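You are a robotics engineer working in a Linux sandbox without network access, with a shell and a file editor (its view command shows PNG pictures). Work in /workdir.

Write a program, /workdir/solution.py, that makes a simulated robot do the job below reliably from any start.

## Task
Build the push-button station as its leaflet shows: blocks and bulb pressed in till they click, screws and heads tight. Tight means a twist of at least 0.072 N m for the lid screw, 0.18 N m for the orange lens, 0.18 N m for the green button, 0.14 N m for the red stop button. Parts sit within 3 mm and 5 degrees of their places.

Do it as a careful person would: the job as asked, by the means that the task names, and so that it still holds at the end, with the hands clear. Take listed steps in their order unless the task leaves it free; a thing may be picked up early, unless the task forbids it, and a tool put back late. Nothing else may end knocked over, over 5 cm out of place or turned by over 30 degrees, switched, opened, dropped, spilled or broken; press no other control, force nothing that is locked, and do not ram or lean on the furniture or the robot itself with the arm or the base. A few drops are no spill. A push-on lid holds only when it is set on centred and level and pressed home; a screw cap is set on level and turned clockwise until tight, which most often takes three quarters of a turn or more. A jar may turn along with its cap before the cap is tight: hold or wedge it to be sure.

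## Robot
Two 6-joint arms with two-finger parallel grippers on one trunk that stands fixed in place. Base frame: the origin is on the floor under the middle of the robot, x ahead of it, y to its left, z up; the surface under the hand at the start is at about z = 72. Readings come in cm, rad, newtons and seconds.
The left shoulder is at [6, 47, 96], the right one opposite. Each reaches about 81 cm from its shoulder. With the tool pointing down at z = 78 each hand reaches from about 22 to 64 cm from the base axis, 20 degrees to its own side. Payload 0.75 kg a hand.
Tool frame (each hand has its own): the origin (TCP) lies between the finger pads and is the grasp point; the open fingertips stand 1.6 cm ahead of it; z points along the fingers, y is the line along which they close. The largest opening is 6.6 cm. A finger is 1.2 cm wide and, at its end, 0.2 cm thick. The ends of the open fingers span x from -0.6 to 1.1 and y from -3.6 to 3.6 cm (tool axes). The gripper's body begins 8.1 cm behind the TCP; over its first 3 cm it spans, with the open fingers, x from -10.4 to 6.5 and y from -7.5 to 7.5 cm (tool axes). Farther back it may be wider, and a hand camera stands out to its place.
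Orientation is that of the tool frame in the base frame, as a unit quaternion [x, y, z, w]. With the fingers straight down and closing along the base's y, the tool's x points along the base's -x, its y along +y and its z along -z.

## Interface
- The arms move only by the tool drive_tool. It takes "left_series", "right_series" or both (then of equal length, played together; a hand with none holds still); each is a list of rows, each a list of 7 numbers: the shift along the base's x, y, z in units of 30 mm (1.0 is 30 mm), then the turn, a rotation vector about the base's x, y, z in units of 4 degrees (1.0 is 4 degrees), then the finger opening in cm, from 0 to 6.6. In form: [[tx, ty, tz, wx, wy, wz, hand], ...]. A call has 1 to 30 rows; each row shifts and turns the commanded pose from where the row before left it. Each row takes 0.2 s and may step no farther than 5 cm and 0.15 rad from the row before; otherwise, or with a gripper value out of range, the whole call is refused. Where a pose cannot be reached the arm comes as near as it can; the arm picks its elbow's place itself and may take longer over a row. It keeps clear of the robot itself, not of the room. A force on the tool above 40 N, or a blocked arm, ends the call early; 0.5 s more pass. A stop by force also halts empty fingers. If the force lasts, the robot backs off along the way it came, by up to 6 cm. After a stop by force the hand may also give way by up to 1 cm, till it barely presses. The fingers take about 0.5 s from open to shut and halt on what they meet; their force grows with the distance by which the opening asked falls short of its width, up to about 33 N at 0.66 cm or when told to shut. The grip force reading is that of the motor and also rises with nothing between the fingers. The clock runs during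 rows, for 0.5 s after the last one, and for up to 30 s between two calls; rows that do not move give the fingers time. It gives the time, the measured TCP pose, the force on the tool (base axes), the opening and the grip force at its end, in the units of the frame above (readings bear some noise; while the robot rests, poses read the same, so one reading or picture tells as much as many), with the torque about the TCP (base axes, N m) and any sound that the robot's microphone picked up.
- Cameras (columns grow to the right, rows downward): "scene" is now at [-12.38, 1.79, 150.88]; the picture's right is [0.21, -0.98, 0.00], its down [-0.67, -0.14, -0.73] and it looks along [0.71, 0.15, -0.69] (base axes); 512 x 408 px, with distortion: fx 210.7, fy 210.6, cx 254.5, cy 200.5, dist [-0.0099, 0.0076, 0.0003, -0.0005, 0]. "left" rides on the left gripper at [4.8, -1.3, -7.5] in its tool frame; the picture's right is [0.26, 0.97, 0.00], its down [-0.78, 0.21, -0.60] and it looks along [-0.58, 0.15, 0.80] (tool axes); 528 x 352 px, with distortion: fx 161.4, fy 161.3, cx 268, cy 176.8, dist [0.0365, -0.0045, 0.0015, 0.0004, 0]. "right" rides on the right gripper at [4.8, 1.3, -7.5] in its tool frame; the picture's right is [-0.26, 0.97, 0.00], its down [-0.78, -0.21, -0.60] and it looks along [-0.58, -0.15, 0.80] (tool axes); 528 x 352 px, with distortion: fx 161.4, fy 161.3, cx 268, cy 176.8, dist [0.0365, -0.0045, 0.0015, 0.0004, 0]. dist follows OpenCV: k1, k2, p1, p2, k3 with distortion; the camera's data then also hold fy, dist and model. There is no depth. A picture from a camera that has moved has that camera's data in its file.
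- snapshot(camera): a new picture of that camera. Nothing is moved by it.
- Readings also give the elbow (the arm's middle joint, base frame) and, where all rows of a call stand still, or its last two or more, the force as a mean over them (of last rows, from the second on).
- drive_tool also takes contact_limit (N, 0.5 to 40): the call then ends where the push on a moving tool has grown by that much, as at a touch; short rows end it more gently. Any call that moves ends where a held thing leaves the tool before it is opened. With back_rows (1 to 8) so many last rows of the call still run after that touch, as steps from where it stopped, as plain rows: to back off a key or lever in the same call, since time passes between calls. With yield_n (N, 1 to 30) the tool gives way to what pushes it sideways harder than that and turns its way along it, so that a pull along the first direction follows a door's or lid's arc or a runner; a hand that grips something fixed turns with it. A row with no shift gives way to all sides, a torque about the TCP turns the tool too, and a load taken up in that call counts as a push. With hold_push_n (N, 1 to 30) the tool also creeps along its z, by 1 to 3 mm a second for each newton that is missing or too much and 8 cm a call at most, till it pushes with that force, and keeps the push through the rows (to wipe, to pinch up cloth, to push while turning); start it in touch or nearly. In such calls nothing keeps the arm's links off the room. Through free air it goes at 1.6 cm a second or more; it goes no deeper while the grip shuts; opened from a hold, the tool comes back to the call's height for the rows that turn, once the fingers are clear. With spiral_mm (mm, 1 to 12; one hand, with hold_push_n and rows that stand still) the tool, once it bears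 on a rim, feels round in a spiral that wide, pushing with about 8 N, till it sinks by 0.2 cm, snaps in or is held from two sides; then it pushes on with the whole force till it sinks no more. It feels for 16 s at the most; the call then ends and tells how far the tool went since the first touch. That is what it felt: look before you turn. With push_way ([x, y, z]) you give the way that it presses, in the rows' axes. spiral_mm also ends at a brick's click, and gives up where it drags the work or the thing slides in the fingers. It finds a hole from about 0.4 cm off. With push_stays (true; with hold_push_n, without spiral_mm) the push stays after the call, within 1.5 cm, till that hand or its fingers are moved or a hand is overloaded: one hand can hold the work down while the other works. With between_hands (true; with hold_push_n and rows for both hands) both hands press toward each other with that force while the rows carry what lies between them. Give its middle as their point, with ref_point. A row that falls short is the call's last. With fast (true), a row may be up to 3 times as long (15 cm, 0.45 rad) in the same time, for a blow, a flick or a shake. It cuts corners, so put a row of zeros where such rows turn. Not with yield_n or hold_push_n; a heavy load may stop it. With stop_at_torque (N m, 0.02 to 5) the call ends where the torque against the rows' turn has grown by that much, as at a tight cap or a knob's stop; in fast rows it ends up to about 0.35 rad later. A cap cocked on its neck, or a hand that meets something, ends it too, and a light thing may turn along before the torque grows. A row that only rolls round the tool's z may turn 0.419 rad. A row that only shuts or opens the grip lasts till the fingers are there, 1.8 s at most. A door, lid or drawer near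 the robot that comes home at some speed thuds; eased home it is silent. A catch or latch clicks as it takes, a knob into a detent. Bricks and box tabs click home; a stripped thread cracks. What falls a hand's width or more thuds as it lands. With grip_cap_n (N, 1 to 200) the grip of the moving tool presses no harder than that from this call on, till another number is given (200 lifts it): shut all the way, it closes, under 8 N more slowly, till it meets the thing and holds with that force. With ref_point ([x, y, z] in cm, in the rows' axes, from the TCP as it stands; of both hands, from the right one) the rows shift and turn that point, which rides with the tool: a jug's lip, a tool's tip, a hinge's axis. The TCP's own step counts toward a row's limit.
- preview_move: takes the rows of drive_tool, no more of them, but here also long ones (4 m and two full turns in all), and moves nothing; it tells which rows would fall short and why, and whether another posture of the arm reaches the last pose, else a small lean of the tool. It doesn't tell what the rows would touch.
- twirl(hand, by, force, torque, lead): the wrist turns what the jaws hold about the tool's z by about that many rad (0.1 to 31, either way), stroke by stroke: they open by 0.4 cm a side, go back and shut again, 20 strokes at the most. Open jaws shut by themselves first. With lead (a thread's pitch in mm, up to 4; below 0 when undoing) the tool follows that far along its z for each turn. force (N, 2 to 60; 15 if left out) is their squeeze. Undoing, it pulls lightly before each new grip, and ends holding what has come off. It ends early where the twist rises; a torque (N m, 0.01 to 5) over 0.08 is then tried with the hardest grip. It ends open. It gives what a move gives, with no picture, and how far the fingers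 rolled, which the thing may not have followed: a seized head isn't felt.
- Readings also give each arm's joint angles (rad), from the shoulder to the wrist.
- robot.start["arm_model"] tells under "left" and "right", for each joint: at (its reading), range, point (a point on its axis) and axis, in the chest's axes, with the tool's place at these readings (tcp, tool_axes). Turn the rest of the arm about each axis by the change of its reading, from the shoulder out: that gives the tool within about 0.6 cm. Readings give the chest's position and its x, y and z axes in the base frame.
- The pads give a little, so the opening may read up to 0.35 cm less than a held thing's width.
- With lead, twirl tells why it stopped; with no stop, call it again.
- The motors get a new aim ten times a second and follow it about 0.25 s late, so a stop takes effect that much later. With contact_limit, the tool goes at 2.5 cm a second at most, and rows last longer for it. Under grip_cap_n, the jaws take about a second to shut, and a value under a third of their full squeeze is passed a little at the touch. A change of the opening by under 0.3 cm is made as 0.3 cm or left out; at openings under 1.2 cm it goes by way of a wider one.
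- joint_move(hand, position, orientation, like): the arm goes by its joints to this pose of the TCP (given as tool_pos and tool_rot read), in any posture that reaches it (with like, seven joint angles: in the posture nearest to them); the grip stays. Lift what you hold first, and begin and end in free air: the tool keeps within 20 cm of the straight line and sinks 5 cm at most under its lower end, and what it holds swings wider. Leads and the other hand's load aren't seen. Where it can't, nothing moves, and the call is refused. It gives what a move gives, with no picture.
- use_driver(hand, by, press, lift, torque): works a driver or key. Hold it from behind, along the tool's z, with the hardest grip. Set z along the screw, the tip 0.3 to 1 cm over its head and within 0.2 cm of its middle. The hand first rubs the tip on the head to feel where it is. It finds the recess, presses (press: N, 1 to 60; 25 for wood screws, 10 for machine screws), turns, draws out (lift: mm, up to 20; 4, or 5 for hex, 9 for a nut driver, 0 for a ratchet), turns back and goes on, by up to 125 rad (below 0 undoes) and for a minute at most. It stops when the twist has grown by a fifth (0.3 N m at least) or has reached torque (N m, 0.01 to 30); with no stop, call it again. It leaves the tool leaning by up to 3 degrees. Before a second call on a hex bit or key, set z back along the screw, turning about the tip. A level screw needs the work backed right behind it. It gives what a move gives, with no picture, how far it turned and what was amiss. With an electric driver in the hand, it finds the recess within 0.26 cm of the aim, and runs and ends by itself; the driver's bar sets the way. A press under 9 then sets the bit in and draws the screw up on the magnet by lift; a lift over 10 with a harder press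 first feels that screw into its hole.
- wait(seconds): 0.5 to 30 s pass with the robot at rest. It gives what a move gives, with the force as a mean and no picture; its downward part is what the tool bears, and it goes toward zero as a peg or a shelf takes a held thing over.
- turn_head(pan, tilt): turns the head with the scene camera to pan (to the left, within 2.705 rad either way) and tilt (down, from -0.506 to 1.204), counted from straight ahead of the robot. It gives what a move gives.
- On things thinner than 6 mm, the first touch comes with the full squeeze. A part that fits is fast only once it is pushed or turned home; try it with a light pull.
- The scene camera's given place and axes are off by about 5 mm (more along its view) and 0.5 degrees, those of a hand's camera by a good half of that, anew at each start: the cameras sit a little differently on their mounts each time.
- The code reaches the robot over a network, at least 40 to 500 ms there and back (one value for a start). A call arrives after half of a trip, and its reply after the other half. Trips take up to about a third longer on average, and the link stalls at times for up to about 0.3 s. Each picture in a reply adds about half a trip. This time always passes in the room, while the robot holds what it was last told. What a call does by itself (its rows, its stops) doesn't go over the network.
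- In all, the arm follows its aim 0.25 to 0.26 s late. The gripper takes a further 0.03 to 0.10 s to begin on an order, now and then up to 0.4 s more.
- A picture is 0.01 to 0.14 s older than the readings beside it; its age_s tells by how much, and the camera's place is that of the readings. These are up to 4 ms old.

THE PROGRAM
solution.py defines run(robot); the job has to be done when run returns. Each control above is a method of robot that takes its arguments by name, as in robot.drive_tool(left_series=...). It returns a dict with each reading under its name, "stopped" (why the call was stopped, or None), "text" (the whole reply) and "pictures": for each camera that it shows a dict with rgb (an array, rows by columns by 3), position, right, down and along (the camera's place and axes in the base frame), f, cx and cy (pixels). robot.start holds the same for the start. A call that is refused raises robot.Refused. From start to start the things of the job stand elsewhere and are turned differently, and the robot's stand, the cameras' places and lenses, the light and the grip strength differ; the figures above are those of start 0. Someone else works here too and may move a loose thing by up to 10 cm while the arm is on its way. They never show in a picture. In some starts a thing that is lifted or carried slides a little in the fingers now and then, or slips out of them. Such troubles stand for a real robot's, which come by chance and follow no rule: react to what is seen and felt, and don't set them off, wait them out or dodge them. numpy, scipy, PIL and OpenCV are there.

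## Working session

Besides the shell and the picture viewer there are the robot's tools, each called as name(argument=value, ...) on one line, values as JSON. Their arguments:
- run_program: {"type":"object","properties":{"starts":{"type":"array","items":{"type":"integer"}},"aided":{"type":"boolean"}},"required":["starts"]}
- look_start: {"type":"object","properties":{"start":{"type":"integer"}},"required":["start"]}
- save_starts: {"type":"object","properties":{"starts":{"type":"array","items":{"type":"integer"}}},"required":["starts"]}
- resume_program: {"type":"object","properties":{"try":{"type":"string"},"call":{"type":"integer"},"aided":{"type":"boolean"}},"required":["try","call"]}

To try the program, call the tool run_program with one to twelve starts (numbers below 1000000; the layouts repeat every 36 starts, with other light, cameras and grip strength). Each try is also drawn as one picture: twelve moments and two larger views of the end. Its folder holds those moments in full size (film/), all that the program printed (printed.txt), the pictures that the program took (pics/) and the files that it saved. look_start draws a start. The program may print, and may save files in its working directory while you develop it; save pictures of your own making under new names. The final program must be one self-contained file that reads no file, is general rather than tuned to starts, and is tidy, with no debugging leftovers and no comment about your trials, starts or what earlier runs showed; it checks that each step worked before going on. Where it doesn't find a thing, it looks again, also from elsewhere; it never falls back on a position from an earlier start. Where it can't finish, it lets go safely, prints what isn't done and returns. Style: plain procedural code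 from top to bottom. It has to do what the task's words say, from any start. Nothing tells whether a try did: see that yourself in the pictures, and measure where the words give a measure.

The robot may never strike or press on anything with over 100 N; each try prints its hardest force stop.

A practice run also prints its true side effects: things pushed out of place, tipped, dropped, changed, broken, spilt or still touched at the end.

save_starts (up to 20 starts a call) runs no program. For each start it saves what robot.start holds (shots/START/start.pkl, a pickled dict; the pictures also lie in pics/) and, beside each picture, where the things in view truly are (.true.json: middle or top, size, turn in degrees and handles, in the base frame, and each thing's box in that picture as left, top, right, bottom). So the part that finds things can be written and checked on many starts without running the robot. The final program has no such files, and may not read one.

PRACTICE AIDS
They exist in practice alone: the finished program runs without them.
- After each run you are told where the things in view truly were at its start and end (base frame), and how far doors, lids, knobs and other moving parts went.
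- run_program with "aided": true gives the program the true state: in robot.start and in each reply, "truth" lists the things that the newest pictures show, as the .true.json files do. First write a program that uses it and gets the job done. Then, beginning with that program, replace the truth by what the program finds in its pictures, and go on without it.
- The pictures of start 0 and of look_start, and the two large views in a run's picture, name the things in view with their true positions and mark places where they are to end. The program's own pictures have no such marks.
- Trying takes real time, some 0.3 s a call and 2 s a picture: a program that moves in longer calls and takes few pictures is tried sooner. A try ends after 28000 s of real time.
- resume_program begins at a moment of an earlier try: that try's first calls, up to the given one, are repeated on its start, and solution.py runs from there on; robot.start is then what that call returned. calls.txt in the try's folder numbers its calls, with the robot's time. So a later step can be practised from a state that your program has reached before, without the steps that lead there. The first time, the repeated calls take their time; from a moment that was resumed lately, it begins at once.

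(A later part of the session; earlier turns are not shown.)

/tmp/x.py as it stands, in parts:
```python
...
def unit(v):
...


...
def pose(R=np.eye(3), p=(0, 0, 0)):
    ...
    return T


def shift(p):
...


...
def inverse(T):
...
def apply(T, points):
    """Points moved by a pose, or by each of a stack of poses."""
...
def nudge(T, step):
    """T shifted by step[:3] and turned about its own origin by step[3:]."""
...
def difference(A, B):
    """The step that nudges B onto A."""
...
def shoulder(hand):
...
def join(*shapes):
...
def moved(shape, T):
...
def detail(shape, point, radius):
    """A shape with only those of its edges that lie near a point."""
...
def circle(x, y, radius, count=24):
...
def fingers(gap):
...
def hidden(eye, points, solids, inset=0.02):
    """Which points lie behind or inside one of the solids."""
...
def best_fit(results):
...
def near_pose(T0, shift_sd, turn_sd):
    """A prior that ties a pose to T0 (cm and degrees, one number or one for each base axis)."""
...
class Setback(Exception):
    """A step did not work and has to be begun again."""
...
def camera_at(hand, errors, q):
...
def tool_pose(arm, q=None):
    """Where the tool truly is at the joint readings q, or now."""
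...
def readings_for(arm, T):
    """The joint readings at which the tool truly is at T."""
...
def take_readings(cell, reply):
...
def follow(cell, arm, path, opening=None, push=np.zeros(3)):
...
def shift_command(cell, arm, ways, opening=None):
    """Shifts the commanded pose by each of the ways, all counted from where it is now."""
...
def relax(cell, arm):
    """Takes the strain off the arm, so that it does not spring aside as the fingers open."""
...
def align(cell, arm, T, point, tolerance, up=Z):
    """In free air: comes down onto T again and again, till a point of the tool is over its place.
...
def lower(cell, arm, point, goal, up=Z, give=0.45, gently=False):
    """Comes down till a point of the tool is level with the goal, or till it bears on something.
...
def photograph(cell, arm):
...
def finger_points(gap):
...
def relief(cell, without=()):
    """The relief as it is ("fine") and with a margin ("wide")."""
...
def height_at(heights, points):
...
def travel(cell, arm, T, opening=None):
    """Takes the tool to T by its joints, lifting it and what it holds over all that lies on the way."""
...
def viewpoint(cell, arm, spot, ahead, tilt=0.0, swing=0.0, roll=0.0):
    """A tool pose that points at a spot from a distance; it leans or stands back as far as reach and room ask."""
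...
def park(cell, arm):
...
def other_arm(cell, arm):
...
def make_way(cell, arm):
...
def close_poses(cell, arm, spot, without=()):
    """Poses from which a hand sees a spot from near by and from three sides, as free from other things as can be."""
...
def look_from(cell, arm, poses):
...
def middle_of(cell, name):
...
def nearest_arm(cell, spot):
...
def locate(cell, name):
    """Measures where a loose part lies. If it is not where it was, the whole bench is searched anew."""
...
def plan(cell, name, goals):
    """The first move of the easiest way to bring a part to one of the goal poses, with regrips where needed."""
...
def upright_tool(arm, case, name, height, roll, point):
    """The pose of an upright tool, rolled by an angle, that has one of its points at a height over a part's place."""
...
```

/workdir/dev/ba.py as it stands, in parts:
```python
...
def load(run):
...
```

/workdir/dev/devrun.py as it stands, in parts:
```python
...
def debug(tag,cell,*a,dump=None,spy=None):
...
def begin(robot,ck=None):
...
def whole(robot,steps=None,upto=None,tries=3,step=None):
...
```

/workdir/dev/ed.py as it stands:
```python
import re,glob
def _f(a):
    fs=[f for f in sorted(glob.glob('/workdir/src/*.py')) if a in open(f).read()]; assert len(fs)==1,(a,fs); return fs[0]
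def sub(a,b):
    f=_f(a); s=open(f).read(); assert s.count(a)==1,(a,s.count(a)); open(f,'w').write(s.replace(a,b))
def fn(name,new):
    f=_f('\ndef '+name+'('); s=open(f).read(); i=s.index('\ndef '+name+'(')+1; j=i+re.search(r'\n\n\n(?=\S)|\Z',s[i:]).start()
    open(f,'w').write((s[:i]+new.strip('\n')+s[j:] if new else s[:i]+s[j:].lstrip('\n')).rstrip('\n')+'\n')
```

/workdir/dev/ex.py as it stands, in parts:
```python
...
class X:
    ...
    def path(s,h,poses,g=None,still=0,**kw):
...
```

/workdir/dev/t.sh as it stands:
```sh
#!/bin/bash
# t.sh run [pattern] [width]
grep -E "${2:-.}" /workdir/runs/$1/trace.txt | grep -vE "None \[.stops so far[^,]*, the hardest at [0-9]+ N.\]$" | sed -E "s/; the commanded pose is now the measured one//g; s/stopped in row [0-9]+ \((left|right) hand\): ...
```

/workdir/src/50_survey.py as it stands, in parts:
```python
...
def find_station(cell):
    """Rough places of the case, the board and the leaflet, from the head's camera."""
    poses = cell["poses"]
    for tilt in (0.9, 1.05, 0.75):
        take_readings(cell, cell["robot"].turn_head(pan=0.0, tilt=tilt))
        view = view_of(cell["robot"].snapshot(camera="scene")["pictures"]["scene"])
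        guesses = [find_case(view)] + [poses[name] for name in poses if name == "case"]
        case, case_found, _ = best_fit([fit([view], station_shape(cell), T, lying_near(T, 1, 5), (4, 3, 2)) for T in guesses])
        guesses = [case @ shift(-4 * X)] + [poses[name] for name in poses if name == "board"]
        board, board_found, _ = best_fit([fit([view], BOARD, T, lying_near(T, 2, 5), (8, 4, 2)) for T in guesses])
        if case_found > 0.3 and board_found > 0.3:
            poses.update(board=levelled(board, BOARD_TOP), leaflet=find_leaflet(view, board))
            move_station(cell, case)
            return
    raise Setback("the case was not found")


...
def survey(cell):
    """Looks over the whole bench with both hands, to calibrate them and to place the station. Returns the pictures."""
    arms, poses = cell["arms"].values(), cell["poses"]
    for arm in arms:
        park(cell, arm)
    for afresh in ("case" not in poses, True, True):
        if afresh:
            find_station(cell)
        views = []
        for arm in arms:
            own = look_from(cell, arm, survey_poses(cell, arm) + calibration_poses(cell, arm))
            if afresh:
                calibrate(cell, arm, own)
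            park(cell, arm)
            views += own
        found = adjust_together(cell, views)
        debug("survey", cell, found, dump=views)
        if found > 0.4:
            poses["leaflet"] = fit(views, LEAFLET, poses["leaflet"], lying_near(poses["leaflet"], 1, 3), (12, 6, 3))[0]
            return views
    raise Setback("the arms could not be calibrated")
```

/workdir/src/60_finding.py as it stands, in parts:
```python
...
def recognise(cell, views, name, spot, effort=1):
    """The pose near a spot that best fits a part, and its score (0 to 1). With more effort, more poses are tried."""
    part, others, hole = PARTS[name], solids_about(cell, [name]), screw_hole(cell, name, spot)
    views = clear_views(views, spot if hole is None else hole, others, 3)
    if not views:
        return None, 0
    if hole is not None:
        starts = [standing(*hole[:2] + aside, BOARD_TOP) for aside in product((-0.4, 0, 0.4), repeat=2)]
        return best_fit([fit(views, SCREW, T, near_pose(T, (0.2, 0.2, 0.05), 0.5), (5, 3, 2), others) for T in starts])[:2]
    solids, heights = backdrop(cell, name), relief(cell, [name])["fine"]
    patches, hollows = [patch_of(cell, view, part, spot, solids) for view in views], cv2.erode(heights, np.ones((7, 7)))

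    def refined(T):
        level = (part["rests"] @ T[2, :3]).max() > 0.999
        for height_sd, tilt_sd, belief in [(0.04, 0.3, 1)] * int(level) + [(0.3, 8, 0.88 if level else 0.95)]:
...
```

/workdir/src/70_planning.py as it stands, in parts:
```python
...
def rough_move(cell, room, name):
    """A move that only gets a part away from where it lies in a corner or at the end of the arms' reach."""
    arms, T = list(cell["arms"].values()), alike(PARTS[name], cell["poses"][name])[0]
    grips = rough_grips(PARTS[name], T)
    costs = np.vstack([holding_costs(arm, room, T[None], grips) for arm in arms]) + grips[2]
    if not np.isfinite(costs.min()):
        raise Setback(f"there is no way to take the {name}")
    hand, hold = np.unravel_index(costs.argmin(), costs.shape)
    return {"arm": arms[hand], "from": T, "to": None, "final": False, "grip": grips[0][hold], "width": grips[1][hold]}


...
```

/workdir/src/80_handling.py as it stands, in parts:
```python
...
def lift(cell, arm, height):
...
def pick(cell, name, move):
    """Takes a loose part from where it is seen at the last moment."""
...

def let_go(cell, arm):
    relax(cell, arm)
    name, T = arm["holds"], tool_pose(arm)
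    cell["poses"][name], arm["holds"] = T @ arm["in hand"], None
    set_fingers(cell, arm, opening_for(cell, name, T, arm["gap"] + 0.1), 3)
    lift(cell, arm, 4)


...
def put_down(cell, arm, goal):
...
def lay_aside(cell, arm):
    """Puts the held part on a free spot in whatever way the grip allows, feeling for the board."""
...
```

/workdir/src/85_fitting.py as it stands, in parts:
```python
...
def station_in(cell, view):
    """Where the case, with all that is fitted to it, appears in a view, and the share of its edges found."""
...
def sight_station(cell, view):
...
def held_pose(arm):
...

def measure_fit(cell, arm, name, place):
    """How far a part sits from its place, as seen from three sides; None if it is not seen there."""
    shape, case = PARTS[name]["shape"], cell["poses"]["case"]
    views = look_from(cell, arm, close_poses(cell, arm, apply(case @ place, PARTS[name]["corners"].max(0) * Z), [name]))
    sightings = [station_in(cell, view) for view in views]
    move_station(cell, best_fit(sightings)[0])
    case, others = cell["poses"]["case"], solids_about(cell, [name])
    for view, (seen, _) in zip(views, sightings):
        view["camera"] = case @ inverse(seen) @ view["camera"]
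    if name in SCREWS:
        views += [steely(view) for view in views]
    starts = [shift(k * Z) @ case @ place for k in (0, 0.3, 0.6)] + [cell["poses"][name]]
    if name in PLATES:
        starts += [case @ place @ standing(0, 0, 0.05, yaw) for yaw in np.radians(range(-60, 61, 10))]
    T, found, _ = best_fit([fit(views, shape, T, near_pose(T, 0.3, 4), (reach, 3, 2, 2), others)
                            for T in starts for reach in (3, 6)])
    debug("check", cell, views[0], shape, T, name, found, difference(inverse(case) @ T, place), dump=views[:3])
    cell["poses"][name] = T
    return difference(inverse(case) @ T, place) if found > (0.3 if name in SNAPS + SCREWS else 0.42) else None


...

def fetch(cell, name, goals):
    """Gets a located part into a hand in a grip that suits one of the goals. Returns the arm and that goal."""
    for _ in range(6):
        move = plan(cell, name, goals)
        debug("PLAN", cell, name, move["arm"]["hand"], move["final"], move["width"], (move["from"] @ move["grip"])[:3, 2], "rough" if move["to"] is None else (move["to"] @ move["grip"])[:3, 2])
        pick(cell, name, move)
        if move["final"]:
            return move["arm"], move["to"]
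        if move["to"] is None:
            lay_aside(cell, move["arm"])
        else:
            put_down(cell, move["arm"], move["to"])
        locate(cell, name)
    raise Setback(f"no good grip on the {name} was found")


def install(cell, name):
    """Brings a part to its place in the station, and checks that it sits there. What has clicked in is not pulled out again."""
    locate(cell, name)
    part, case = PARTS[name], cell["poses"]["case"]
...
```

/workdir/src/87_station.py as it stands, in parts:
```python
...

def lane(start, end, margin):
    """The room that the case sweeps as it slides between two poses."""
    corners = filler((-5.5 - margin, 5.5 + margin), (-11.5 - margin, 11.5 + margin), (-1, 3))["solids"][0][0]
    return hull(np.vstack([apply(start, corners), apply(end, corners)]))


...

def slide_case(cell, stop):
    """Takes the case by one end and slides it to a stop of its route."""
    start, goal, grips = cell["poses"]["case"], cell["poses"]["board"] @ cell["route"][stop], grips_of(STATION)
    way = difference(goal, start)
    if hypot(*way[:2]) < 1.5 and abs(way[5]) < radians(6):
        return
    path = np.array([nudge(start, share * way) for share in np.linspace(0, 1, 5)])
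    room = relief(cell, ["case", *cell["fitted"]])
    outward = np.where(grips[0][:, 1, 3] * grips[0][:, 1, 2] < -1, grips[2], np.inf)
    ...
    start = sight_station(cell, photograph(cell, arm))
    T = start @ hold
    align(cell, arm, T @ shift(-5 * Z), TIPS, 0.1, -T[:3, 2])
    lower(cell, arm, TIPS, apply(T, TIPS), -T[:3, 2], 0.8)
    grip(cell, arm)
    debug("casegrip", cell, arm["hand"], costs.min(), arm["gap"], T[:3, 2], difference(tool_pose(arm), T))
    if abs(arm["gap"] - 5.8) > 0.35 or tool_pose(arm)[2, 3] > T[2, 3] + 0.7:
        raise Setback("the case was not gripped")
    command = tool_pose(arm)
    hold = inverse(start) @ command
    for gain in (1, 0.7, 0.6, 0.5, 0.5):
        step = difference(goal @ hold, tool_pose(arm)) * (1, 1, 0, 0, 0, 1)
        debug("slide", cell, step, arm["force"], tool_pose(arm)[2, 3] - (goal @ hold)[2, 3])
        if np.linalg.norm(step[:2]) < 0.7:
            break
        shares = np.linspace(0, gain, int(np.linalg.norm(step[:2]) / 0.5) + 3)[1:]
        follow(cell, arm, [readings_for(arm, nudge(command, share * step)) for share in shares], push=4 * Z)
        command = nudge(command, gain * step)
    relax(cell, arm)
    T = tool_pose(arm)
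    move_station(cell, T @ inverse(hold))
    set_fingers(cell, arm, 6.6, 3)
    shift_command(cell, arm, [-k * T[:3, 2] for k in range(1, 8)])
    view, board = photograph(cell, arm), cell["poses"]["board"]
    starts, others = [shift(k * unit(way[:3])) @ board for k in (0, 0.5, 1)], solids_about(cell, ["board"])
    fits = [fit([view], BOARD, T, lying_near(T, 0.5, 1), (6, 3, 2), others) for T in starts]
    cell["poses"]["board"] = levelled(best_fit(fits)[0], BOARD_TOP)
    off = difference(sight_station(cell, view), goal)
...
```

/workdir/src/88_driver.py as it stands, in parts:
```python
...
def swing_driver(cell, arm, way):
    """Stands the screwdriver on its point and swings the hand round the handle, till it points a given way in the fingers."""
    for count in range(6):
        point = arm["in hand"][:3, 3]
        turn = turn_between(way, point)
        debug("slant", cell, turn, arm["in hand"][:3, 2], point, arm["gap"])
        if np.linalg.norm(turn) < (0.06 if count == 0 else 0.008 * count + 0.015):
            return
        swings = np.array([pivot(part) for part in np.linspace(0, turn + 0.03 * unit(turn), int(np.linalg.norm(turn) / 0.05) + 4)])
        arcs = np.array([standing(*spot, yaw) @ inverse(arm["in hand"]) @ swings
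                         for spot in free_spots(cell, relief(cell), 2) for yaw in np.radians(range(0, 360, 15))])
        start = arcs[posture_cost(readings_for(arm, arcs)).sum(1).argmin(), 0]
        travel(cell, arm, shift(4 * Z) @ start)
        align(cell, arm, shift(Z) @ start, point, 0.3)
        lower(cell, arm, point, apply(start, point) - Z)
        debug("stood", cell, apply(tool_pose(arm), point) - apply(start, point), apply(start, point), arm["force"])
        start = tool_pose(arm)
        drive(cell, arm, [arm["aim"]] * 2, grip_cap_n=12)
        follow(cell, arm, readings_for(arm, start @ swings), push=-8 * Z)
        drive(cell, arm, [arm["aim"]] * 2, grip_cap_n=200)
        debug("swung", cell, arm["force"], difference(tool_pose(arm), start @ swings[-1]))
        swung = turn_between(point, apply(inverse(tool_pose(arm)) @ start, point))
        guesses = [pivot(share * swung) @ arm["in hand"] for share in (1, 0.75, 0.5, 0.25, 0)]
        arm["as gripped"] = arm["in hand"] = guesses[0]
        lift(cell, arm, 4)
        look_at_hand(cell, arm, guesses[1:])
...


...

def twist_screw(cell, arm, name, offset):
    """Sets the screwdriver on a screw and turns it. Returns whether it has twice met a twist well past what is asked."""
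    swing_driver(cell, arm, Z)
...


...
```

```bash
cd /workdir && grep -h " survey " runs/04*/trace.txt | awk '{print $4}' | sort -n | tr '\n' ' '; echo; for r in 046_start37 046_start46 046_start56 041_start12 041_start2; do echo == $r; dev/t.sh $r "casegrip|slide |slid " 150 | grep -v CHECKP | sed -E 's/^\[[0-9]+ [0-9]+s\] //' | head -12; done; grep -A6 "^def detail" src/*.py
```

```text
0.462 0.467 0.467 0.467 0.468 0.469 0.47 0.472 0.698 0.705 0.713 0.724 0.724 0.724 0.727 0.73 0.73 0.733 0.735 0.735 0.737 0.74 0.741 0.744 0.744 0.745 0.746 0.75 0.751 0.752 0.754 0.757 0.761 0.762 0.763 0.764 0.766 0.766 0.767 0.769 0.77 0.771 0.772 0.772 0.773 0.774 0.779 0.779 0.782 0.782 0.783 0.783 0.783 0.783 0.785 0.785 0.787 0.787 0.787 0.788 0.789 0.79 0.79 0.791 0.791 0.792 0.797 0.799 0.8 0.801 0.803 0.804 0.806 0.811 0.813 
== 046_start37
casegrip right .029 5.81 [-. .177 -.984] [-.193 -.385 -.118 -.007 -.001 .005]
slide [-12.382 -1.05 -. -. . -.] [-3.89 -3.7 1.81] .022
slide [-1.481 .117 -. -. . .044] [5.1 .7 -5.3] .036
slide [-.34 -.003 -. -. . .003] [5.6 1.2 -5.5] .047
slid [.595 -.124 .018 .007 -.001 -.05] [.043 -.003 . . . -.002]
casegrip left .016 5.78 [-.01 -.174 -.985] [-.093 .339 -.089 .004 -.004 .003]
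slide [-.818 -3.757 -. . -. .046] [-2.52 4.2 1.02] .014
slide [-.943 -.892 . -. . -.012] [-2. 9. -2.1] -.07
slide [-.782 -.367 . -. . -.015] [-.2 8.9 -3.6] -.07
slide [-.775 -.366 . -. . -.015] [.8 9.9 -1.4] -.079
slide [.145 .336 . -. -. -.013] [.7 4. -5.6] -.061
slid [-.192 -.172 -.011 -.003 -.001 .016] [-.099 -.024 . . . -.001]
== 046_start46
casegrip right .027 5.8 [-.002 .171 -.985] [-.184 -.457 -.096 -.006 -.001 .003]
slide [-12.346 -1.129 -. . -. .007] [-3.76 -3.99 1.31] .089
slide [-1.796 .079 -. -. . .044] [5.7 1.8 -5.6] .113
slide [-.553 -.074 -. -. . .005] [5.8 1.7 -6.7] .116
slid [.605 .049 .009 . -.004 -.018] [.077 -.052 . . . -.004]
casegrip left .016 5.8 [-.002 -.176 -.984] [.051 .223 .006 .002 -.006 .005]
slide [-.523 -4.086 -. . -. .013] [-2.37 5.31 1.88] .012
slide [-1.011 -.85 . -. . -.007] [-2.2 9.5 -1.3] -.036
slide [-.647 -.204 . -. . -.014] [-.6 6.3 -4.] -.049
slid [.687 .305 -.035 -.002 -.002 .007] [-.096 .09 . . . .001]
casegrip left .016 5.83 [. -.177 -.984] [-.1 .614 -.087 .007 -.011 -.03]
slide [-.268 4.166 . . -. -.023] [-2.3 4.34 2.01] -.017
== 046_start56
casegrip left .018 5.8 [-.003 -.176 -.984] [-.218 .244 -.154 .008 -.007 -.008]
slide [-12.048 -.732 . . -. -.003] [-3.27 4.19 1.64] -.035
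slide [-1.766 -.293 -. . . -.03] [4.1 -.9 -4.] .019
slide [-.778 -.232 -. . . -.022] [6. -1.3 -3.3] .023
slide [-.205 -.047 -. . . -.003] [6.5 -.8 -4.] .06
slid [.2 .055 .022 -.006 .002 .019] [-.026 .07 . . . -.002]
casegrip left .016 5.8 [.001 -.179 -.984] [-.204 .5 -.13 .007 -.005 -.007]
slide [-.11 -8.012 . . -. -.021] [-1.53 3.76 .96] -.014
slide [-.898 -.459 . -. -. .] [-1.4 7.8 -5.3] -.078
slide [-.668 -.255 . -. . -.009] [2.1 3.1 -4.5] -.089
slide [-.662 -.218 . -. . -.01] [5.3 -.4 -2.3] -.121
slid [.474 .36 -.015 -.004 -.003 -.006] [.005 -.067 . . . -.001]
== 041_start12
casegrip right .094 5.8 [-.009 .337 -.941] [.086 -.116 -.049 .001 -.006 .003]
slide [-12.38 -.682 -. . -. -.018] [.08 -.84 .41] .1
slide [-1.136 .688 -. . -. .036] [6.1 1.9 -7.4] .109
slide [-.708 .59 -. . . .026] [6.1 -.4 -6.9] .135
slide [.066 .085 -. . -. -.002] [5.5 .7 -7.9] .159
slid [.119 -.081 .059 -.003 -. -.006] [.077 .02 . . . -.003]
casegrip right .026 5.8 [.001 .176 -.984] [-.323 -.261 -.144 .002 . -.005]
slide [-.036 -10.925 -. -. -. .004] [-2.6 -3.55 4.35] .035
slide [.112 -.82 -. -. -. -.009] [3.1 4.7 -7.] .027
slide [.071 -.322 -. -. -. -.011] [2.3 4.8 -8.] .065
slid [-.366 .333 .013 .003 -.005 .] [.018 -.029 . . . -.]
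casegrip right .028 5.8 [-.006 .174 -.985] [-.261 -.025 -.045 -. .003 -.004]
== 041_start2
casegrip left .028 5.79 [-.003 -.178 -.984] [-.228 .356 -.115 .002 -.002 .006]
slide [-12.014 -1.058 . . -. -.007] [-3.1 3.91 2.99] -.027
slide [-1.585 -.886 -. . . -.063] [4.9 -.9 -7.6] .04
slide [-.18 -.202 -. . -. -.001] [4.6 .1 -6.2] .048
slid [.178 .153 .017 -.006 -. .062] [-.18 -.007 . . . -.001]
casegrip left .027 5.79 [.009 -.18 -.984] [-.291 .453 -.15 .004 -.001 .012]
slide [.015 -13.149 . . -. -.061] [-2.38 5.75 2.69] -.036
slide [-.683 -.773 . -. . -.013] [-1. 6.1 -5.3] -.227
slide [-.471 -.323 . -. -. -.014] [-1.2 6.7 -4.4] -.178
slid [.382 .637 .025 -.001 .003 .026] [.013 -.666 . . . .002]
SETBACK the orange lens has slid in the fingers
casegrip left .023 5.82 [.011 -.177 -.984] [-.115 .398 -.103 .006 -.006 -.018]
src/20_shapes.py:def detail(shape, point, radius):
src/20_shapes.py-    """A shape with only those of its edges that lie near a point."""
src/20_shapes.py-    return {**shape, "edges": shape["edges"][np.linalg.norm(shape["edges"][:, :3] - point, axis=1) < radius]}
src/20_shapes.py-
src/20_shapes.py-
src/20_shapes.py-def hull(corners):
src/20_shapes.py-    """A convex body without edges: it only hides things and stands in the way."""
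```

```bash
cd /workdir && cp -r src /tmp/src_046 && cd dev && python - <<'EOF'
from ed import *
sub('''    command = tool_pose(arm)
    hold = inverse(start) @ command
    for gain in (1, 0.7, 0.6, 0.5, 0.5):
        step = difference(goal @ hold, tool_pose(arm)) * (1, 1, 0, 0, 0, 1)
        debug("slide", cell, step, arm["force"], tool_pose(arm)[2, 3] - (goal @ hold)[2, 3])
        if np.linalg.norm(step[:2]) < 0.7:
            break
        shares = np.linspace(0, gain, int(np.linalg.norm(step[:2]) / 0.5) + 3)[1:]
        follow(cell, arm, [readings_for(arm, nudge(command, share * step)) for share in shares], push=4 * Z)
        command = nudge(command, gain * step)
    relax(cell, arm)
''','''    hold = inverse(start) @ tool_pose(arm)
    haul(cell, arm, goal @ hold)
    relax(cell, arm)
''')
sub('''def slide_case(cell, stop):''','''def haul(cell, arm, goal):
    """Slides what the hand grips in short stretches, first into line with its goal, and keeps it from straying."""
    level, start, lead = np.array([1, 1, 0, 0, 0, 1]), tool_pose(arm), np.zeros(6)
    way, command = difference(goal, start) * level, np.zeros(6)
    axis = max(np.c_[cell["poses"]["board"][:3, :2].T, np.zeros((2, 3))], key=lambda axis: abs(axis @ way))
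    for left in [*np.linspace(axis @ way, 0, int(abs(axis @ way) / 1.5) + 2)[1:], 0, 0, 0]:
        wanted = way - left * axis
        before, command = command, wanted + lead
        follow(cell, arm, [readings_for(arm, nudge(start, step)) for step in np.linspace(before, command, 5)[1:]], push=4 * Z)
        miss = difference(nudge(start, wanted), tool_pose(arm)) * level
        lead = np.clip(lead + 0.7 * miss, -2.5, 2.5)
        debug("slide", cell, left, miss, lead, arm["force"], tool_pose(arm)[2, 3] - goal[2, 3])
        if left == 0 and hypot(*miss[:2]) < 0.5:
            return


def slide_case(cell, stop):''')
sub('''        guesses = [case @ shift(-4 * X)] + [poses[name] for name in poses if name == "board"]
''','''        guesses = [case @ shift(-4 * X)]
        guesses += [poses["board"] @ shift((x, y, 0)) for x, y in product((-3, 0, 3), range(-12, 13, 3)) if "board" in poses]
''')
sub('''    for afresh in ("case" not in poses, True, True):
''','''    for afresh, enough in (("case" not in poses, 0.58), (True, 0.52), (True, 0.4)):
''')
sub('''        if found > 0.4:
            poses["leaflet"]''','''        if found > enough:
            poses["leaflet"]''')
EOF
python - <<'EOF'
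import sys; sys.path.insert(0,'/workdir/dev')
from p1 import *
print(sorted(f.split('/')[-1] for f in glob.glob('/workdir/runs/046_start68/pics/*scene.png')))
EOF
grep -E "survey|SETBACK" ../runs/046_start68/trace.txt | cut -c1-100 | head
```

```text
['000_scene.png', '007_scene.png']
[66 119s] survey 0.761
[145 254s] SETBACK the green switch block has slid in the fingers
[250 417s] SETBACK the red switch block was not gripped
[421 702s] SETBACK the lid does not sit in its place
[524 882s] survey 0.779
[703 1182s] survey 0.467
[709 1203s] SETBACK the right screw was not found
[778 1339s] survey 0.467
[796 1383s] SETBACK the right screw was not found
[859 1502s] survey 0.462
```

```bash
cd /workdir/dev && python - <<'EOF'
from ed import *
sub('''def measure_fit(cell, arm, name, place):
    """How far a part sits from its place, as seen from three sides; None if it is not seen there."""
    shape, case = PARTS[name]["shape"], cell["poses"]["case"]
    views = look_from(cell, arm, close_poses(cell, arm, apply(case @ place, PARTS[name]["corners"].max(0) * Z), [name]))
''','''def measure_fit(cell, arm, name, place):
    """How far a part sits from its place, as seen from three sides; None if it is not seen there."""
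    shape, case = PARTS[name]["shape"], cell["poses"]["case"]
    views = look_from(cell, arm, close_poses(cell, arm, apply(case @ place, PARTS[name]["corners"].max(0) * Z), [name]))
''')
sub('''def twist_screw(cell, arm, name, offset):''','''def sight_point(cell, arm, case):
    """Where the screwdriver's point is in the hand that holds it near the case. Only the other hand can see it well."""
    viewer, T, views = other_arm(cell, arm), held_pose(arm), []
    aside = unit(np.cross(Z, T[:3, 3] - shoulder(viewer["hand"])))
    for way in (-8, 0, 8):
        travel(cell, viewer, viewpoint(cell, viewer, T[:3, 3] + way * aside - 2 * Z, 10, 45), 6.6)
        view = photograph(cell, viewer)
        seen, found = station_in(cell, view)
        if found > 0.35:
            views.append({**view, "camera": case @ inverse(seen) @ view["camera"]})
    park(cell, viewer)
    if len(views) < 2:
        return arm["in hand"][:3, 3]
    starts = [shift((x, y, 0)) @ T for x, y in product((-0.25, 0, 0.25), repeat=2)]
    seen, found, _ = best_fit([fit(views, detail(SCREWDRIVER, 0, 13), T, near_pose(T, 0.2, 1), (4, 3, 2, 2)) for T in starts])
    debug("point", cell, views[0], detail(SCREWDRIVER, 0, 13), seen, found, difference(seen, T), T, dump=views)
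    return apply(inverse(tool_pose(arm)), (seen if found > 0.4 else T)[:3, 3])


def twist_screw(cell, arm, name, offset):''')
sub('''    point = arm["in hand"][:3, 3]
    if not held or point[2] < 15:
        raise Setback("the screwdriver has slid in the fingers")
    T = shift((*offset, 0)) @ upright_tool(arm, sight_station(cell, view), *hold, point)
''','''    if not held or arm["in hand"][2, 3] < 15.8:
        raise Setback("the screwdriver has slid in the fingers")
    case = sight_station(cell, view)
    point = sight_point(cell, arm, case)
    T = shift((*offset, 0)) @ upright_tool(arm, case, *hold, point)
''')
EOF
cat > s1.py <<'EOF'
from p1 import *
for run in ['046_start37','046_start46','046_start56','041_start12','041_start2','041_start33','041_start25']:
    n=[int(l[1:].split()[0]) for l in open(f'/workdir/runs/{run}/trace.txt') if 'CHECKPOINT tighten the screws' in l][0]
    cell=pickle.load(open(f'/workdir/runs/{run}/ck/{n}.pkl','rb')); v=cell['arms']['left']; a=cell['arms']['right']
    for s in SCREWS:
        tip=apply(cell['poses']['case'],PARTS[s]['place']+(SCREW_LENGTH+3.25)*Z); aside=unit(np.cross(Z,tip-shoulder('left')))
        R=shift(3*Z)@upright_tool(a,cell['poses']['case'],s,SCREW_LENGTH+.25,-2.8,17*Z)
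        rp=apply(R,np.vstack([finger_points(3.2),BODY_POINTS])); dp=tip+np.linspace(0,20,21)[:,None]*Z
        out=[]
        for w in (-8,0,8):
            T=viewpoint(cell,v,tip+w*aside-2*Z,10,45); eye=(T@MOUNT['left'])[:3,3]; lp=apply(T,np.vstack([finger_points(6.6),BODY_POINTS]))
            d=eye-tip; loc=apply(inverse(T@MOUNT['left']),tip)
            out.append((round(np.degrees(acos(-T[2,2]))),round(np.linalg.norm(d)),round(np.degrees(atan2(d[1],d[0]))),round(d[2]),(161*loc[:2]/loc[2]).astype(int).tolist(),round(np.linalg.norm(lp[:,None]-rp,axis=2).min(),1),round(np.linalg.norm(lp[:,None]-dp,axis=2).min(),1)))
        print(run,s[:5],tip.round(),out)
EOF
python s1.py | sed 's/np.float64//g'
```

```text
046_start37 right [ 33. -19.  83.] [(42, 19, 139, 8, [71, -27], (0.5), (3.5)), (42, 17, 118, 8, [-2, -42], (1.1), (4.7)), (42, 18, 94, 8, [-86, -68], (0.5), (3.5))]
046_start37 left  [33. -3. 83.] [(33, 18, 147, 10, [74, -31], (0.4), (0.4)), (33, 17, 124, 10, [-2, -43], (0.6), (1.9)), (33, 17, 99, 10, [-87, -73], (0.5), (0.4))]
046_start46 right [ 34. -17.  83.] [(42, 19, 140, 8, [71, -27], (0.5), (3.5)), (42, 17, 119, 8, [-2, -42], (1.1), (4.7)), (42, 18, 95, 8, [-86, -68], (0.5), (3.5))]
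046_start46 left  [34. -2. 83.] [(33, 18, 148, 10, [74, -31], (0.4), (0.4)), (33, 17, 126, 10, [-2, -43], (0.6), (1.9)), (33, 17, 100, 10, [-87, -73], (0.5), (0.4))]
046_start56 right [ 33. -16.  83.] [(42, 19, 139, 8, [71, -27], (0.5), (3.5)), (39, 17, 118, 8, [-2, -42], (0.5), (3.7)), (42, 18, 95, 8, [-86, -68], (0.5), (3.5))]
046_start56 left  [33. -1. 83.] [(33, 18, 148, 10, [74, -31], (0.4), (0.4)), (33, 17, 125, 10, [-2, -43], (0.6), (1.9)), (33, 17, 100, 10, [-87, -73], (0.5), (0.4))]
041_start12 right [ 42. -25.  83.] [(48, 19, 142, 6, [69, -25], (2.5), (5.7)), (48, 17, 122, 6, [-3, -41], (3.2), (6.7)), (48, 18, 99, 6, [-85, -65], (2.4), (5.7))]
041_start12 left  [42. -9. 83.] [(39, 19, 150, 8, [72, -28], (0.8), (2.4)), (39, 17, 128, 8, [-2, -42], (0.6), (3.7)), (39, 18, 104, 8, [-86, -69], (0.6), (2.4))]
041_start2 right [ 33. -16.  83.] [(42, 19, 139, 8, [71, -27], (0.5), (3.5)), (42, 17, 118, 8, [-2, -42], (1.0), (4.7)), (42, 18, 95, 8, [-86, -68], (0.5), (3.5))]
041_start2 left  [32. -1. 83.] [(33, 18, 147, 10, [74, -31], (0.5), (0.4)), (33, 17, 125, 10, [-2, -43], (0.6), (1.9)), (33, 17, 99, 10, [-87, -73], (0.5), (0.4))]
041_start33 right [ 32. -18.  83.] [(42, 19, 138, 8, [71, -27], (0.5), (3.5)), (42, 17, 117, 8, [-2, -42], (1.0), (4.7)), (42, 18, 94, 8, [-86, -68], (0.5), (3.5))]
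041_start33 left  [33. -2. 83.] [(33, 18, 147, 10, [74, -31], (0.4), (0.4)), (33, 17, 124, 10, [-2, -43], (0.6), (1.9)), (33, 17, 99, 10, [-87, -73], (0.5), (0.4))]
041_start25 right [ 37. -21.  83.] [(45, 19, 140, 7, [70, -26], (1.5), (4.6)), (45, 17, 119, 7, [-3, -41], (2.2), (5.6)), (45, 18, 97, 7, [-86, -66], (1.6), (4.6))]
041_start25 left  [37. -5. 83.] [(36, 19, 148, 9, [73, -29], (0.8), (1.3)), (36, 17, 126, 9, [-2, -43], (0.3), (2.7)), (36, 17, 102, 9, [-87, -71], (0.8), (1.3))]
```

```bash
cd /workdir/dev && cat > s1.py <<'EOF'
from p1 import *
cs=[]
for run in ['046_start37','041_start12','041_start2']:
    n=[int(l[1:].split()[0]) for l in open(f'/workdir/runs/{run}/trace.txt') if 'CHECKPOINT tighten the screws' in l][0]
    cell=pickle.load(open(f'/workdir/runs/{run}/ck/{n}.pkl','rb')); cs+=[(cell,s) for s in SCREWS]
import base
rel=base.relief; cache={}
base.relief=lambda c,w=():cache.get(id(c)) or cache.setdefault(id(c),rel(c))
def ev(cell,s,back,w,ahead,roll,dz):
    v=cell['arms']['left']; a=cell['arms']['right']
    tip=apply(cell['poses']['case'],PARTS[s]['place']+(SCREW_LENGTH+3.25)*Z); aside=unit(np.cross(Z,tip-shoulder('left')))
    R=shift(3*Z)@upright_tool(a,cell['poses']['case'],s,SCREW_LENGTH+.25,-2.8,17*Z)
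    rp=np.vstack([apply(R,np.vstack([finger_points(3.2),BODY_POINTS])),tip+DRIVER['corners'][::3]])
    T=viewpoint(cell,v,tip+w*aside+back*np.cross(Z,aside)+dz*Z,ahead,50,0,roll); C=T@MOUNT['left']; lp=apply(T,np.vstack([finger_points(6.6),BODY_POINTS]))
    d=C[:3,3]-tip; pts=tip+np.array([-3,0,3,6])[:,None]*Z; loc=apply(inverse(C),pts); px=161*loc[:,:2]/loc[:,2:]
    vis=(np.abs(px)<(240,160)).all(1)&~hidden(C[:3,3],pts,moved(join(fingers(6.6),RAIL),T)['solids'])
    return np.linalg.norm(lp[:,None]-rp,axis=2).min(),np.linalg.norm(d),np.degrees(atan2(d@aside,d@np.cross(Z,aside))),d[2],vis.sum(),abs(readings_for(v,T)[5])
res=[]
for p in product((2,5,8),(-10,-7,-4,0,4,7,10),(3,6),(0,60,-60,100,-100,150,-150),(-2,)):
    r=np.array([ev(c,s,*p) for c,s in cs]); 
    if r[:,0].min()>3.5 and r[:,4].min()==4: res.append((p,r[:,0].min(),r[:,1].mean(),r[:,2].mean(),r[:,3].mean()))
res.sort(key=lambda r:r[3])
for r in res:
    if r[2]<20.5: print(r[0],np.array(r[1:]).round(1))
EOF
time python s1.py | head -70
```

```text
(5, 0, 6, -100, -2) [  3.6  15.7 -22.8  10.1]
(8, 0, 6, -100, -2) [  6.3  18.4 -18.2  10.8]
(5, -10, 6, 60, -2) [  5.2  19.1 -15.4   8.5]
(5, -7, 3, 60, -2) [ 4.2 17.6 -8.   7.4]
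(5, -7, 6, 60, -2) [ 3.9 18.6 -7.2  8.3]
(5, 4, 6, -60, -2) [ 3.8 16.  -6.4  8.2]
(8, 4, 6, -60, -2) [ 5.9 19.1 -5.4  9. ]
(8, 0, 3, 0, -2) [ 4.1 20.1 -3.9  3.6]
(8, -4, 6, 60, -2) [ 4.4 20.3  1.1  7.7]
(5, -4, 6, 60, -2) [ 3.9 17.   1.1  6.7]
(8, 7, 6, -60, -2) [ 7.9 18.6  3.   7.1]
(5, 7, 6, -60, -2) [ 4.9 15.8  4.6  8.2]
(8, 4, 3, 0, -2) [ 3.8 19.7  5.5  3.3]
(8, -4, 6, 100, -2) [ 5.  18.7  5.9  9.5]
(8, 0, 6, 100, -2) [ 5.6 19.5 17.4  9.3]
(8, 0, 3, 100, -2) [ 5.5 18.5 18.1  8.4]
(8, 4, 6, 150, -2) [ 4.3 19.1 29.  11.6]
(8, 7, 6, 150, -2) [ 4.9 20.3 37.2 11.5]
real	0m5.447s
user	0m4.735s
sys	0m0.712s
```

```bash
cd /workdir/dev && python - <<'EOF'
s=open('s1.py').read()
s=s.replace("tip+w*aside+back*np.cross(Z,aside)+dz*Z,ahead,50,0,roll","tip+back*np.cross(Z,aside)+dz*Z,ahead,50,w,roll-w")
s=s.replace("product((2,5,8),(-10,-7,-4,0,4,7,10),(3,6),(0,60,-60,100,-100,150,-150),(-2,))","product((0,),(-30,-20,0,20,30),(14,16),(0,100,-100,130,-130),(-10,))")
s=s.replace("if r[:,0].min()>3.5 and r[:,4].min()==4: res.append((p,","if 1: res.append((p,r[:,4].min(),r[:,6].min(),").replace("abs(readings_for(v,T)[5])","abs(readings_for(v,T)[5]),apply(T,-20*Z)[0]").replace("res.sort(key=lambda r:r[3])","").replace("if r[2]<20.5: print","print")
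open('s2.py','w').write(s)
EOF
python s2.py
```

```text
(0, -30, 14, 0, -10) [ 4.  32.9  8.9 20.7 25.9  0.8]
(0, -30, 14, 100, -10) [ 4.  32.9  7.  20.  44.9  5.1]
(0, -30, 14, -100, -10) [ 4.  32.9  7.  19.  14.   7. ]
(0, -30, 14, 130, -10) [ 4.  32.9  7.4 18.5 45.2  6.7]
(0, -30, 14, -130, -10) [ 2.  32.9  7.4 18.1 18.7  8.6]
(0, -30, 16, 0, -10) [ 4.  33.   9.7 21.6 26.4  1.6]
(0, -30, 16, 100, -10) [ 4.  33.   8.5 20.9 44.7  5.7]
(0, -30, 16, -100, -10) [ 4.  33.   8.5 19.8 15.3  7.7]
(0, -30, 16, 130, -10) [ 4.  33.   8.9 19.4 45.   7.3]
(0, -30, 16, -130, -10) [ 2.  33.   8.9 19.  19.9  9.2]
(0, -20, 14, 0, -10) [ 4.  28.4  8.9 20.3 16.2  0.5]
(0, -20, 14, 100, -10) [ 4.  27.5  7.  22.4 34.   6.7]
(0, -20, 14, -100, -10) [ 4.  28.4  7.  18.9  4.6  7.1]
(0, -20, 14, 130, -10) [ 4.  27.9  7.4 19.7 34.9  7.6]
(0, -20, 14, -130, -10) [ 2.  28.4  7.4 17.6  9.1  8.3]
(0, -20, 16, 0, -10) [ 4.  28.2  9.7 21.3 16.4  1.4]
(0, -20, 16, 100, -10) [ 4.  27.5  8.5 22.7 33.7  6.9]
(0, -20, 16, -100, -10) [ 4.  28.2  8.5 19.8  5.3  7.7]
(0, -20, 16, 130, -10) [ 4.  27.9  8.9 20.2 34.5  7.9]
(0, -20, 16, -130, -10) [ 2.  28.2  8.9 18.6  9.7  8.9]
(0, 0, 14, 0, -10) [ 4.  17.6  2.8 19.9 -4.1  3.8]
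(0, 0, 14, 100, -10) [ 4.  21.7  3.  18.5 19.3  9.6]
(0, 0, 14, -100, -10) [  4.   21.7   4.   17.3 -20.8  11. ]
(0, 0, 14, 130, -10) [ 4.  21.7  2.5 18.2 19.9 11.7]
(0, 0, 14, -130, -10) [  2.   21.7   2.4  16.4 -15.6  12. ]
(0, 0, 16, 0, -10) [ 4.  17.6  3.  20.8 -3.9  4.8]
(0, 0, 16, 100, -10) [ 4.  21.7  3.  19.2 18.6 10.3]
(0, 0, 16, -100, -10) [  4.   21.7   4.5  18.4 -19.6  11.9]
(0, 0, 16, 130, -10) [ 4.  21.7  2.5 18.5 19.6 12. ]
(0, 0, 16, -130, -10) [  2.   21.7   2.4  17.7 -14.4  13.1]
(0, 20, 14, 0, -10) [  4.    8.2   9.4  25.  -23.2   4.2]
(0, 20, 14, 100, -10) [ 4.   6.5 12.2 26.8 -8.2  9.8]
(0, 20, 14, -100, -10) [  4.    6.5   8.5  24.8 -32.2  11. ]
(0, 20, 14, 130, -10) [ 4.   5.9 10.4 28.  -9.2 13.1]
(0, 20, 14, -130, -10) [  2.    5.9   7.4  23.5 -28.8  12.1]
(0, 20, 16, 0, -10) [  4.    8.2   9.4  25.  -23.2   4.2]
(0, 20, 16, 100, -10) [ 4.   6.5 12.2 26.8 -8.2  9.8]
(0, 20, 16, -100, -10) [  4.    6.5   8.5  24.8 -32.2  11. ]
(0, 20, 16, 130, -10) [ 4.   5.9 10.4 28.  -9.2 13.1]
(0, 20, 16, -130, -10) [  2.    5.9   8.9  24.1 -28.4  12.6]
(0, 30, 14, 0, -10) [  4.    4.9   9.3  25.4 -32.7   4.5]
(0, 30, 14, 100, -10) [  4.    2.9  11.8  26.8 -17.7   9.8]
(0, 30, 14, -100, -10) [  4.    2.9  10.3  25.7 -41.2  11.7]
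(0, 30, 14, 130, -10) [  4.    2.3   9.7  28.  -18.6  13.1]
(0, 30, 14, -130, -10) [  2.    2.3   8.3  25.6 -37.3  13.5]
(0, 30, 16, 0, -10) [  4.    4.9   8.9  25.4 -33.1   4.5]
(0, 30, 16, 100, -10) [  4.    2.9  11.5  26.8 -18.2   9.8]
(0, 30, 16, -100, -10) [  4.    2.9  10.7  25.7 -41.7  11.7]
(0, 30, 16, 130, -10) [  4.    2.3   9.3  28.  -19.2  13.1]
(0, 30, 16, -130, -10) [  3.    2.3   9.2  27.4 -37.2  14.7]
```

```bash
cd /workdir/dev && python - <<'EOF'
from ed import *
sub('''    aside = unit(np.cross(Z, T[:3, 3] - shoulder(viewer["hand"])))
    for way in (-8, 0, 8):
        travel(cell, viewer, viewpoint(cell, viewer, T[:3, 3] + way * aside - 2 * Z, 10, 45), 6.6)
''','''    for swing, roll in ((-28, 140), (-20, -80), (-2, -100)):
        travel(cell, viewer, viewpoint(cell, viewer, T[:3, 3] - 10 * Z, 14, 50, swing, roll), 6.6)
''')
sub("lead = np.clip(lead + 0.7 * miss, -2.5, 2.5)","lead = np.clip(lead + 0.7 * miss, -HAUL_LEAD, HAUL_LEAD)")
sub('''def lane(start, end, margin):''','''HAUL_LEAD = np.array([2.5, 2.5, 0, 0, 0, 0.2])


def lane(start, end, margin):''')
sub('''    level, start, lead = np.array([1, 1, 0, 0, 0, 1]), tool_pose(arm), np.zeros(6)
    way, command = difference(goal, start) * level, np.zeros(6)
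''','''    start, command, lead = tool_pose(arm), np.zeros(6), np.zeros(6)
    way = difference(goal, start) * (HAUL_LEAD > 0)
''')
sub("miss = difference(nudge(start, wanted), tool_pose(arm)) * level","miss = difference(nudge(start, wanted), tool_pose(arm))")
EOF
cat > s3.py <<'EOF'
from p1 import *
import base
for run in ['046_start37','041_start12','041_start2','041_start25','041_start30','041_start18']:
    n=[int(l[1:].split()[0]) for l in open(f'/workdir/runs/{run}/trace.txt') if 'CHECKPOINT tighten the screws' in l][0]
    cell=pickle.load(open(f'/workdir/runs/{run}/ck/{n}.pkl','rb')); v=cell['arms']['left']; a=cell['arms']['right']
    for s in SCREWS:
        tip=apply(cell['poses']['case'],PARTS[s]['place']+(SCREW_LENGTH+3.25)*Z)
        R=shift(3*Z)@upright_tool(a,cell['poses']['case'],s,SCREW_LENGTH+.25,-2.8,17*Z)
        rp=np.vstack([apply(R,np.vstack([finger_points(3.2),BODY_POINTS])),tip+DRIVER['corners']]); out=[]
        def follow(cell,arm,path,opening=None):
            out.append(round(min(np.linalg.norm(apply(tool_pose(arm,q),np.vstack([finger_points(6.6),BODY_POINTS]))[:,None]-rp,axis=2).min() for q in path),1)); arm['q']=path[-1]
        base.follow=follow; v['synced']=True
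        for sw,ro in ((-28,140),(-20,-80),(-2,-100)):
            travel(cell,v,viewpoint(cell,v,tip-10*Z,14,50,sw,ro),6.6); d=camera_at('left',v['errors'],v['q'])[:3,3]-tip; out.append([round(np.linalg.norm(d)),round(np.degrees(atan2(d[1],d[0]))),round(d[2]),round(v['q'][5],1)])
        park(cell,v); print(run,s[:5],str(out).replace('np.float64',''))
EOF
python s3.py
```

```text
046_start37 right [(10.2), [21, 70, 7, (2.6)], (10.2), [22, 106, 9, (-0.0)], (5.3), [16, 131, 9, (1.7)], (5.3)]
046_start37 left  [(7.0), [18, 73, 4, (2.0)], (6.9), [17, 115, 6, (-0.7)], (4.3), [22, 135, 16, (1.7)], (4.3)]
041_start12 right [(11.1), [22, 75, 8, (3.0)], (11.0), [22, 110, 9, (0.4)], (5.7), [16, 133, 7, (1.6)], (5.7)]
041_start12 left  [(7.0), [18, 78, 5, (2.3)], (6.9), [17, 119, 6, (-0.4)], (4.0), [15, 144, 9, (1.6)], (4.0)]
041_start2 right [(10.2), [21, 70, 6, (2.5)], (10.2), [21, 106, 9, (-0.2)], (4.0), [14, 134, 9, (1.7)], (4.0)]
041_start2 left  [(7.0), [17, 74, 4, (1.9)], (6.9), [16, 116, 6, (-0.8)], (4.3), [22, 134, 17, (1.7)], (4.3)]
041_start25 right [(11.1), [21, 73, 8, (2.7)], (11.0), [21, 108, 8, (0.1)], (5.3), [16, 132, 9, (1.7)], (5.3)]
041_start25 left  [(7.0), [17, 76, 4, (2.1)], (6.9), [17, 117, 5, (-0.6)], (2.7), [14, 146, 9, (1.7)], (2.7)]
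041_start30 right [(10.2), [20, 70, 7, (2.4)], (10.2), [21, 106, 8, (-0.2)], (4.0), [14, 134, 8, (1.6)], (4.0)]
041_start30 left  [(7.0), [17, 73, 4, (1.9)], (6.9), [16, 116, 5, (-0.9)], (4.3), [21, 135, 16, (1.6)], (4.3)]
041_start18 right [(10.2), [21, 70, 7, (2.5)], (10.2), [22, 107, 9, (-0.1)], (4.0), [15, 135, 9, (1.7)], (4.0)]
041_start18 left  [(7.0), [18, 72, 5, (1.9)], (6.9), [17, 116, 6, (-0.8)], (4.5), [21, 136, 16, (1.7)], (4.5)]
```

```bash
cd /workdir/dev && python - <<'EOF'
from ed import *
sub("((-28, 140), (-20, -80), (-2, -100))","((-28, 110), (-24, -70), (-8, -95))")
sub('''    """A move that only gets a part away from where it lies in a corner or at the end of the arms' reach."""''',
'''    """A move that only gets a part away from a corner or from the end of the arms' reach; None if there is none."""''')
sub('''        raise Setback(f"there is no way to take the {name}")
''','''        return None
''')
sub('''def let_go(cell, arm):''','''def drag_free(cell, name):
    """Sets shut fingers on a part that they cannot get round, and drags it to where there is more room."""
    points, heights = apply(cell["poses"][name], PARTS[name]["shape"]["edges"][:, :3]), relief(cell, [name])["fine"]
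    way = min(np.c_[circle(0, 0, 1, 24), np.zeros(24)],
              key=lambda way: sum((height_at(heights, points + k * way) - points[:, 2]).clip(0).mean() for k in range(1, 5)) + 0.01 * way[0])
    middle = middle_of(cell, name)
    arm, top = nearest_arm(cell, middle), np.r_[middle[:2], points[:, 2].max()]
    T = pose(viewpoint(cell, arm, middle, 1)[:3, :3], top) @ shift(-TIPS)
    make_way(cell, arm)
    travel(cell, arm, shift(3 * Z) @ T, 0)
    align(cell, arm, shift(Z) @ T, TIPS, 0.15)
    lower(cell, arm, TIPS, middle - Z, give=0.3)
    debug("dragging", cell, way, apply(tool_pose(arm), TIPS) - top, arm["force"], T[:3, 2])
    shift_command(cell, arm, np.linspace(0, 3, 13)[1:, None] * way)
    debug("dragged", cell, apply(tool_pose(arm), TIPS) - top, arm["force"])
    lift(cell, arm, 4)


def let_go(cell, arm):''')
fn('fetch','''
def fetch(cell, name, goals):
    """Gets a located part into a hand in a grip that suits one of the goals. Returns the arm and that goal."""
    for _ in range(6):
        move = plan(cell, name, goals)
        if move is None:
            drag_free(cell, name)
        else:
            debug("PLAN", cell, name, move["arm"]["hand"], move["final"], move["width"], (move["from"] @ move["grip"])[:3, 2], "rough" if move["to"] is None else (move["to"] @ move["grip"])[:3, 2])
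            pick(cell, name, move)
            if move["final"]:
                return move["arm"], move["to"]
            if move["to"] is None:
                lay_aside(cell, move["arm"])
            else:
                put_down(cell, move["arm"], move["to"])
        locate(cell, name)
    raise Setback(f"no good grip on the {name} was found")
''')
EOF
cat >> devrun.py <<'EOF'
def midway(robot,lost=True):
    "a resume between checkpoints"
    cell=begin(robot); take_readings(cell,robot.start); cell['lost']=lost
    for arm in cell['arms'].values(): arm.update(aim=arm['q'].copy(),synced=False,opening=arm['gap'])
    globals()['begin']=lambda r:cell
    return cell
EOF
cd /workdir && cat > solution.py <<'EOF'
import sys; sys.path.insert(0,'/workdir/dev')
from devrun import *
def run(robot):
    cell=midway(robot,False); cell['poses']['green switch block']=shift((45.38,6.47,73.5))
    whole(robot,upto=4,step=1,tries=2)
EOF
```

```text
(no output)
```

resume_program(try="046_start44", call=183, aided=true)

```text
start 44: the program ran to its end; ended at 810 s after 215 calls; force stops 0; side effects: none; picture: runs/047_start44/film.png
truly, at the start (base frame, cm): station lid middle [33.8, 5.0, 74.8], turned -90.0 degrees; white legend plate middle [49.6, 41.8, 73.3], turned 98.0 degrees; black legend plate middle [30.0, 23.5, 73.3], turned -87.0 degrees; red legend plate middle [42.6, 35.5, 73.3], turned -90.0 degrees; white lamp block middle [30.4, 35.4, 73.8], turned 24.0 degrees; green switch block middle [57.6, 22.5, 73.8], turned -1.0 degrees; red switch block middle [59.1, 13.0, 73.4], turned 10.0 degrees; pilot bulb middle [36.5, 43.2, 72.6], turned 91.0 degrees; lid screw middle [42.3, -11.8, 74.9], turned -90.0 degrees; lid screw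 middle [42.3, -16.2, 74.9], turned -90.0 degrees; orange lens middle [30.6, -18.5, 74.2], turned 149.0 degrees; green button middle [34.2, -8.5, 73.8], turned 113.0 degrees; red stop button middle [27.1, -24.5, 74.3], turned 75.0 degrees; red screwdriver middle [50.3, -19.5, 74.4], turned 90.0 degrees; button kit board middle [41.3, 5.0, 73.6], turned -90.0 degrees; station case middle [45.3, 5.0, 74.8], turned -90.0 degrees
truly, at the end (base frame, cm): station lid middle [33.8, 5.0, 74.8], turned -90.0 degrees; white legend plate middle [49.6, 41.8, 73.3], turned 98.0 degrees; black legend plate middle [30.1, 23.4, 73.3], turned -88.0 degrees; red legend plate middle [42.7, 35.5, 73.3], turned -90.0 degrees; white lamp block middle [45.3, 9.6, 75.7], turned 90.0 degrees; green switch block middle [45.3, 5.0, 75.9], turned -90.0 degrees; red switch block middle [45.3, 0.4, 75.9], turned 90.0 degrees; pilot bulb middle [45.3, 9.7, 77.7], turned 156.0 degrees; lid screw middle [42.3, -11.8, 74.9], turned -90.0 degrees; lid screw middle [42.3, -16.2, 74.9], turned -90.0 degrees; orange lens middle [30.6, -18.5, 74.2], turned 149.0 degrees; green button middle [34.2, -8.5, 73.8], turned 113.0 degrees; red stop button middle [27.1, -24.5, 74.3], turned 75.0 degrees; red screwdriver middle [50.3, -19.5, 74.4], turned 90.0 degrees
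```

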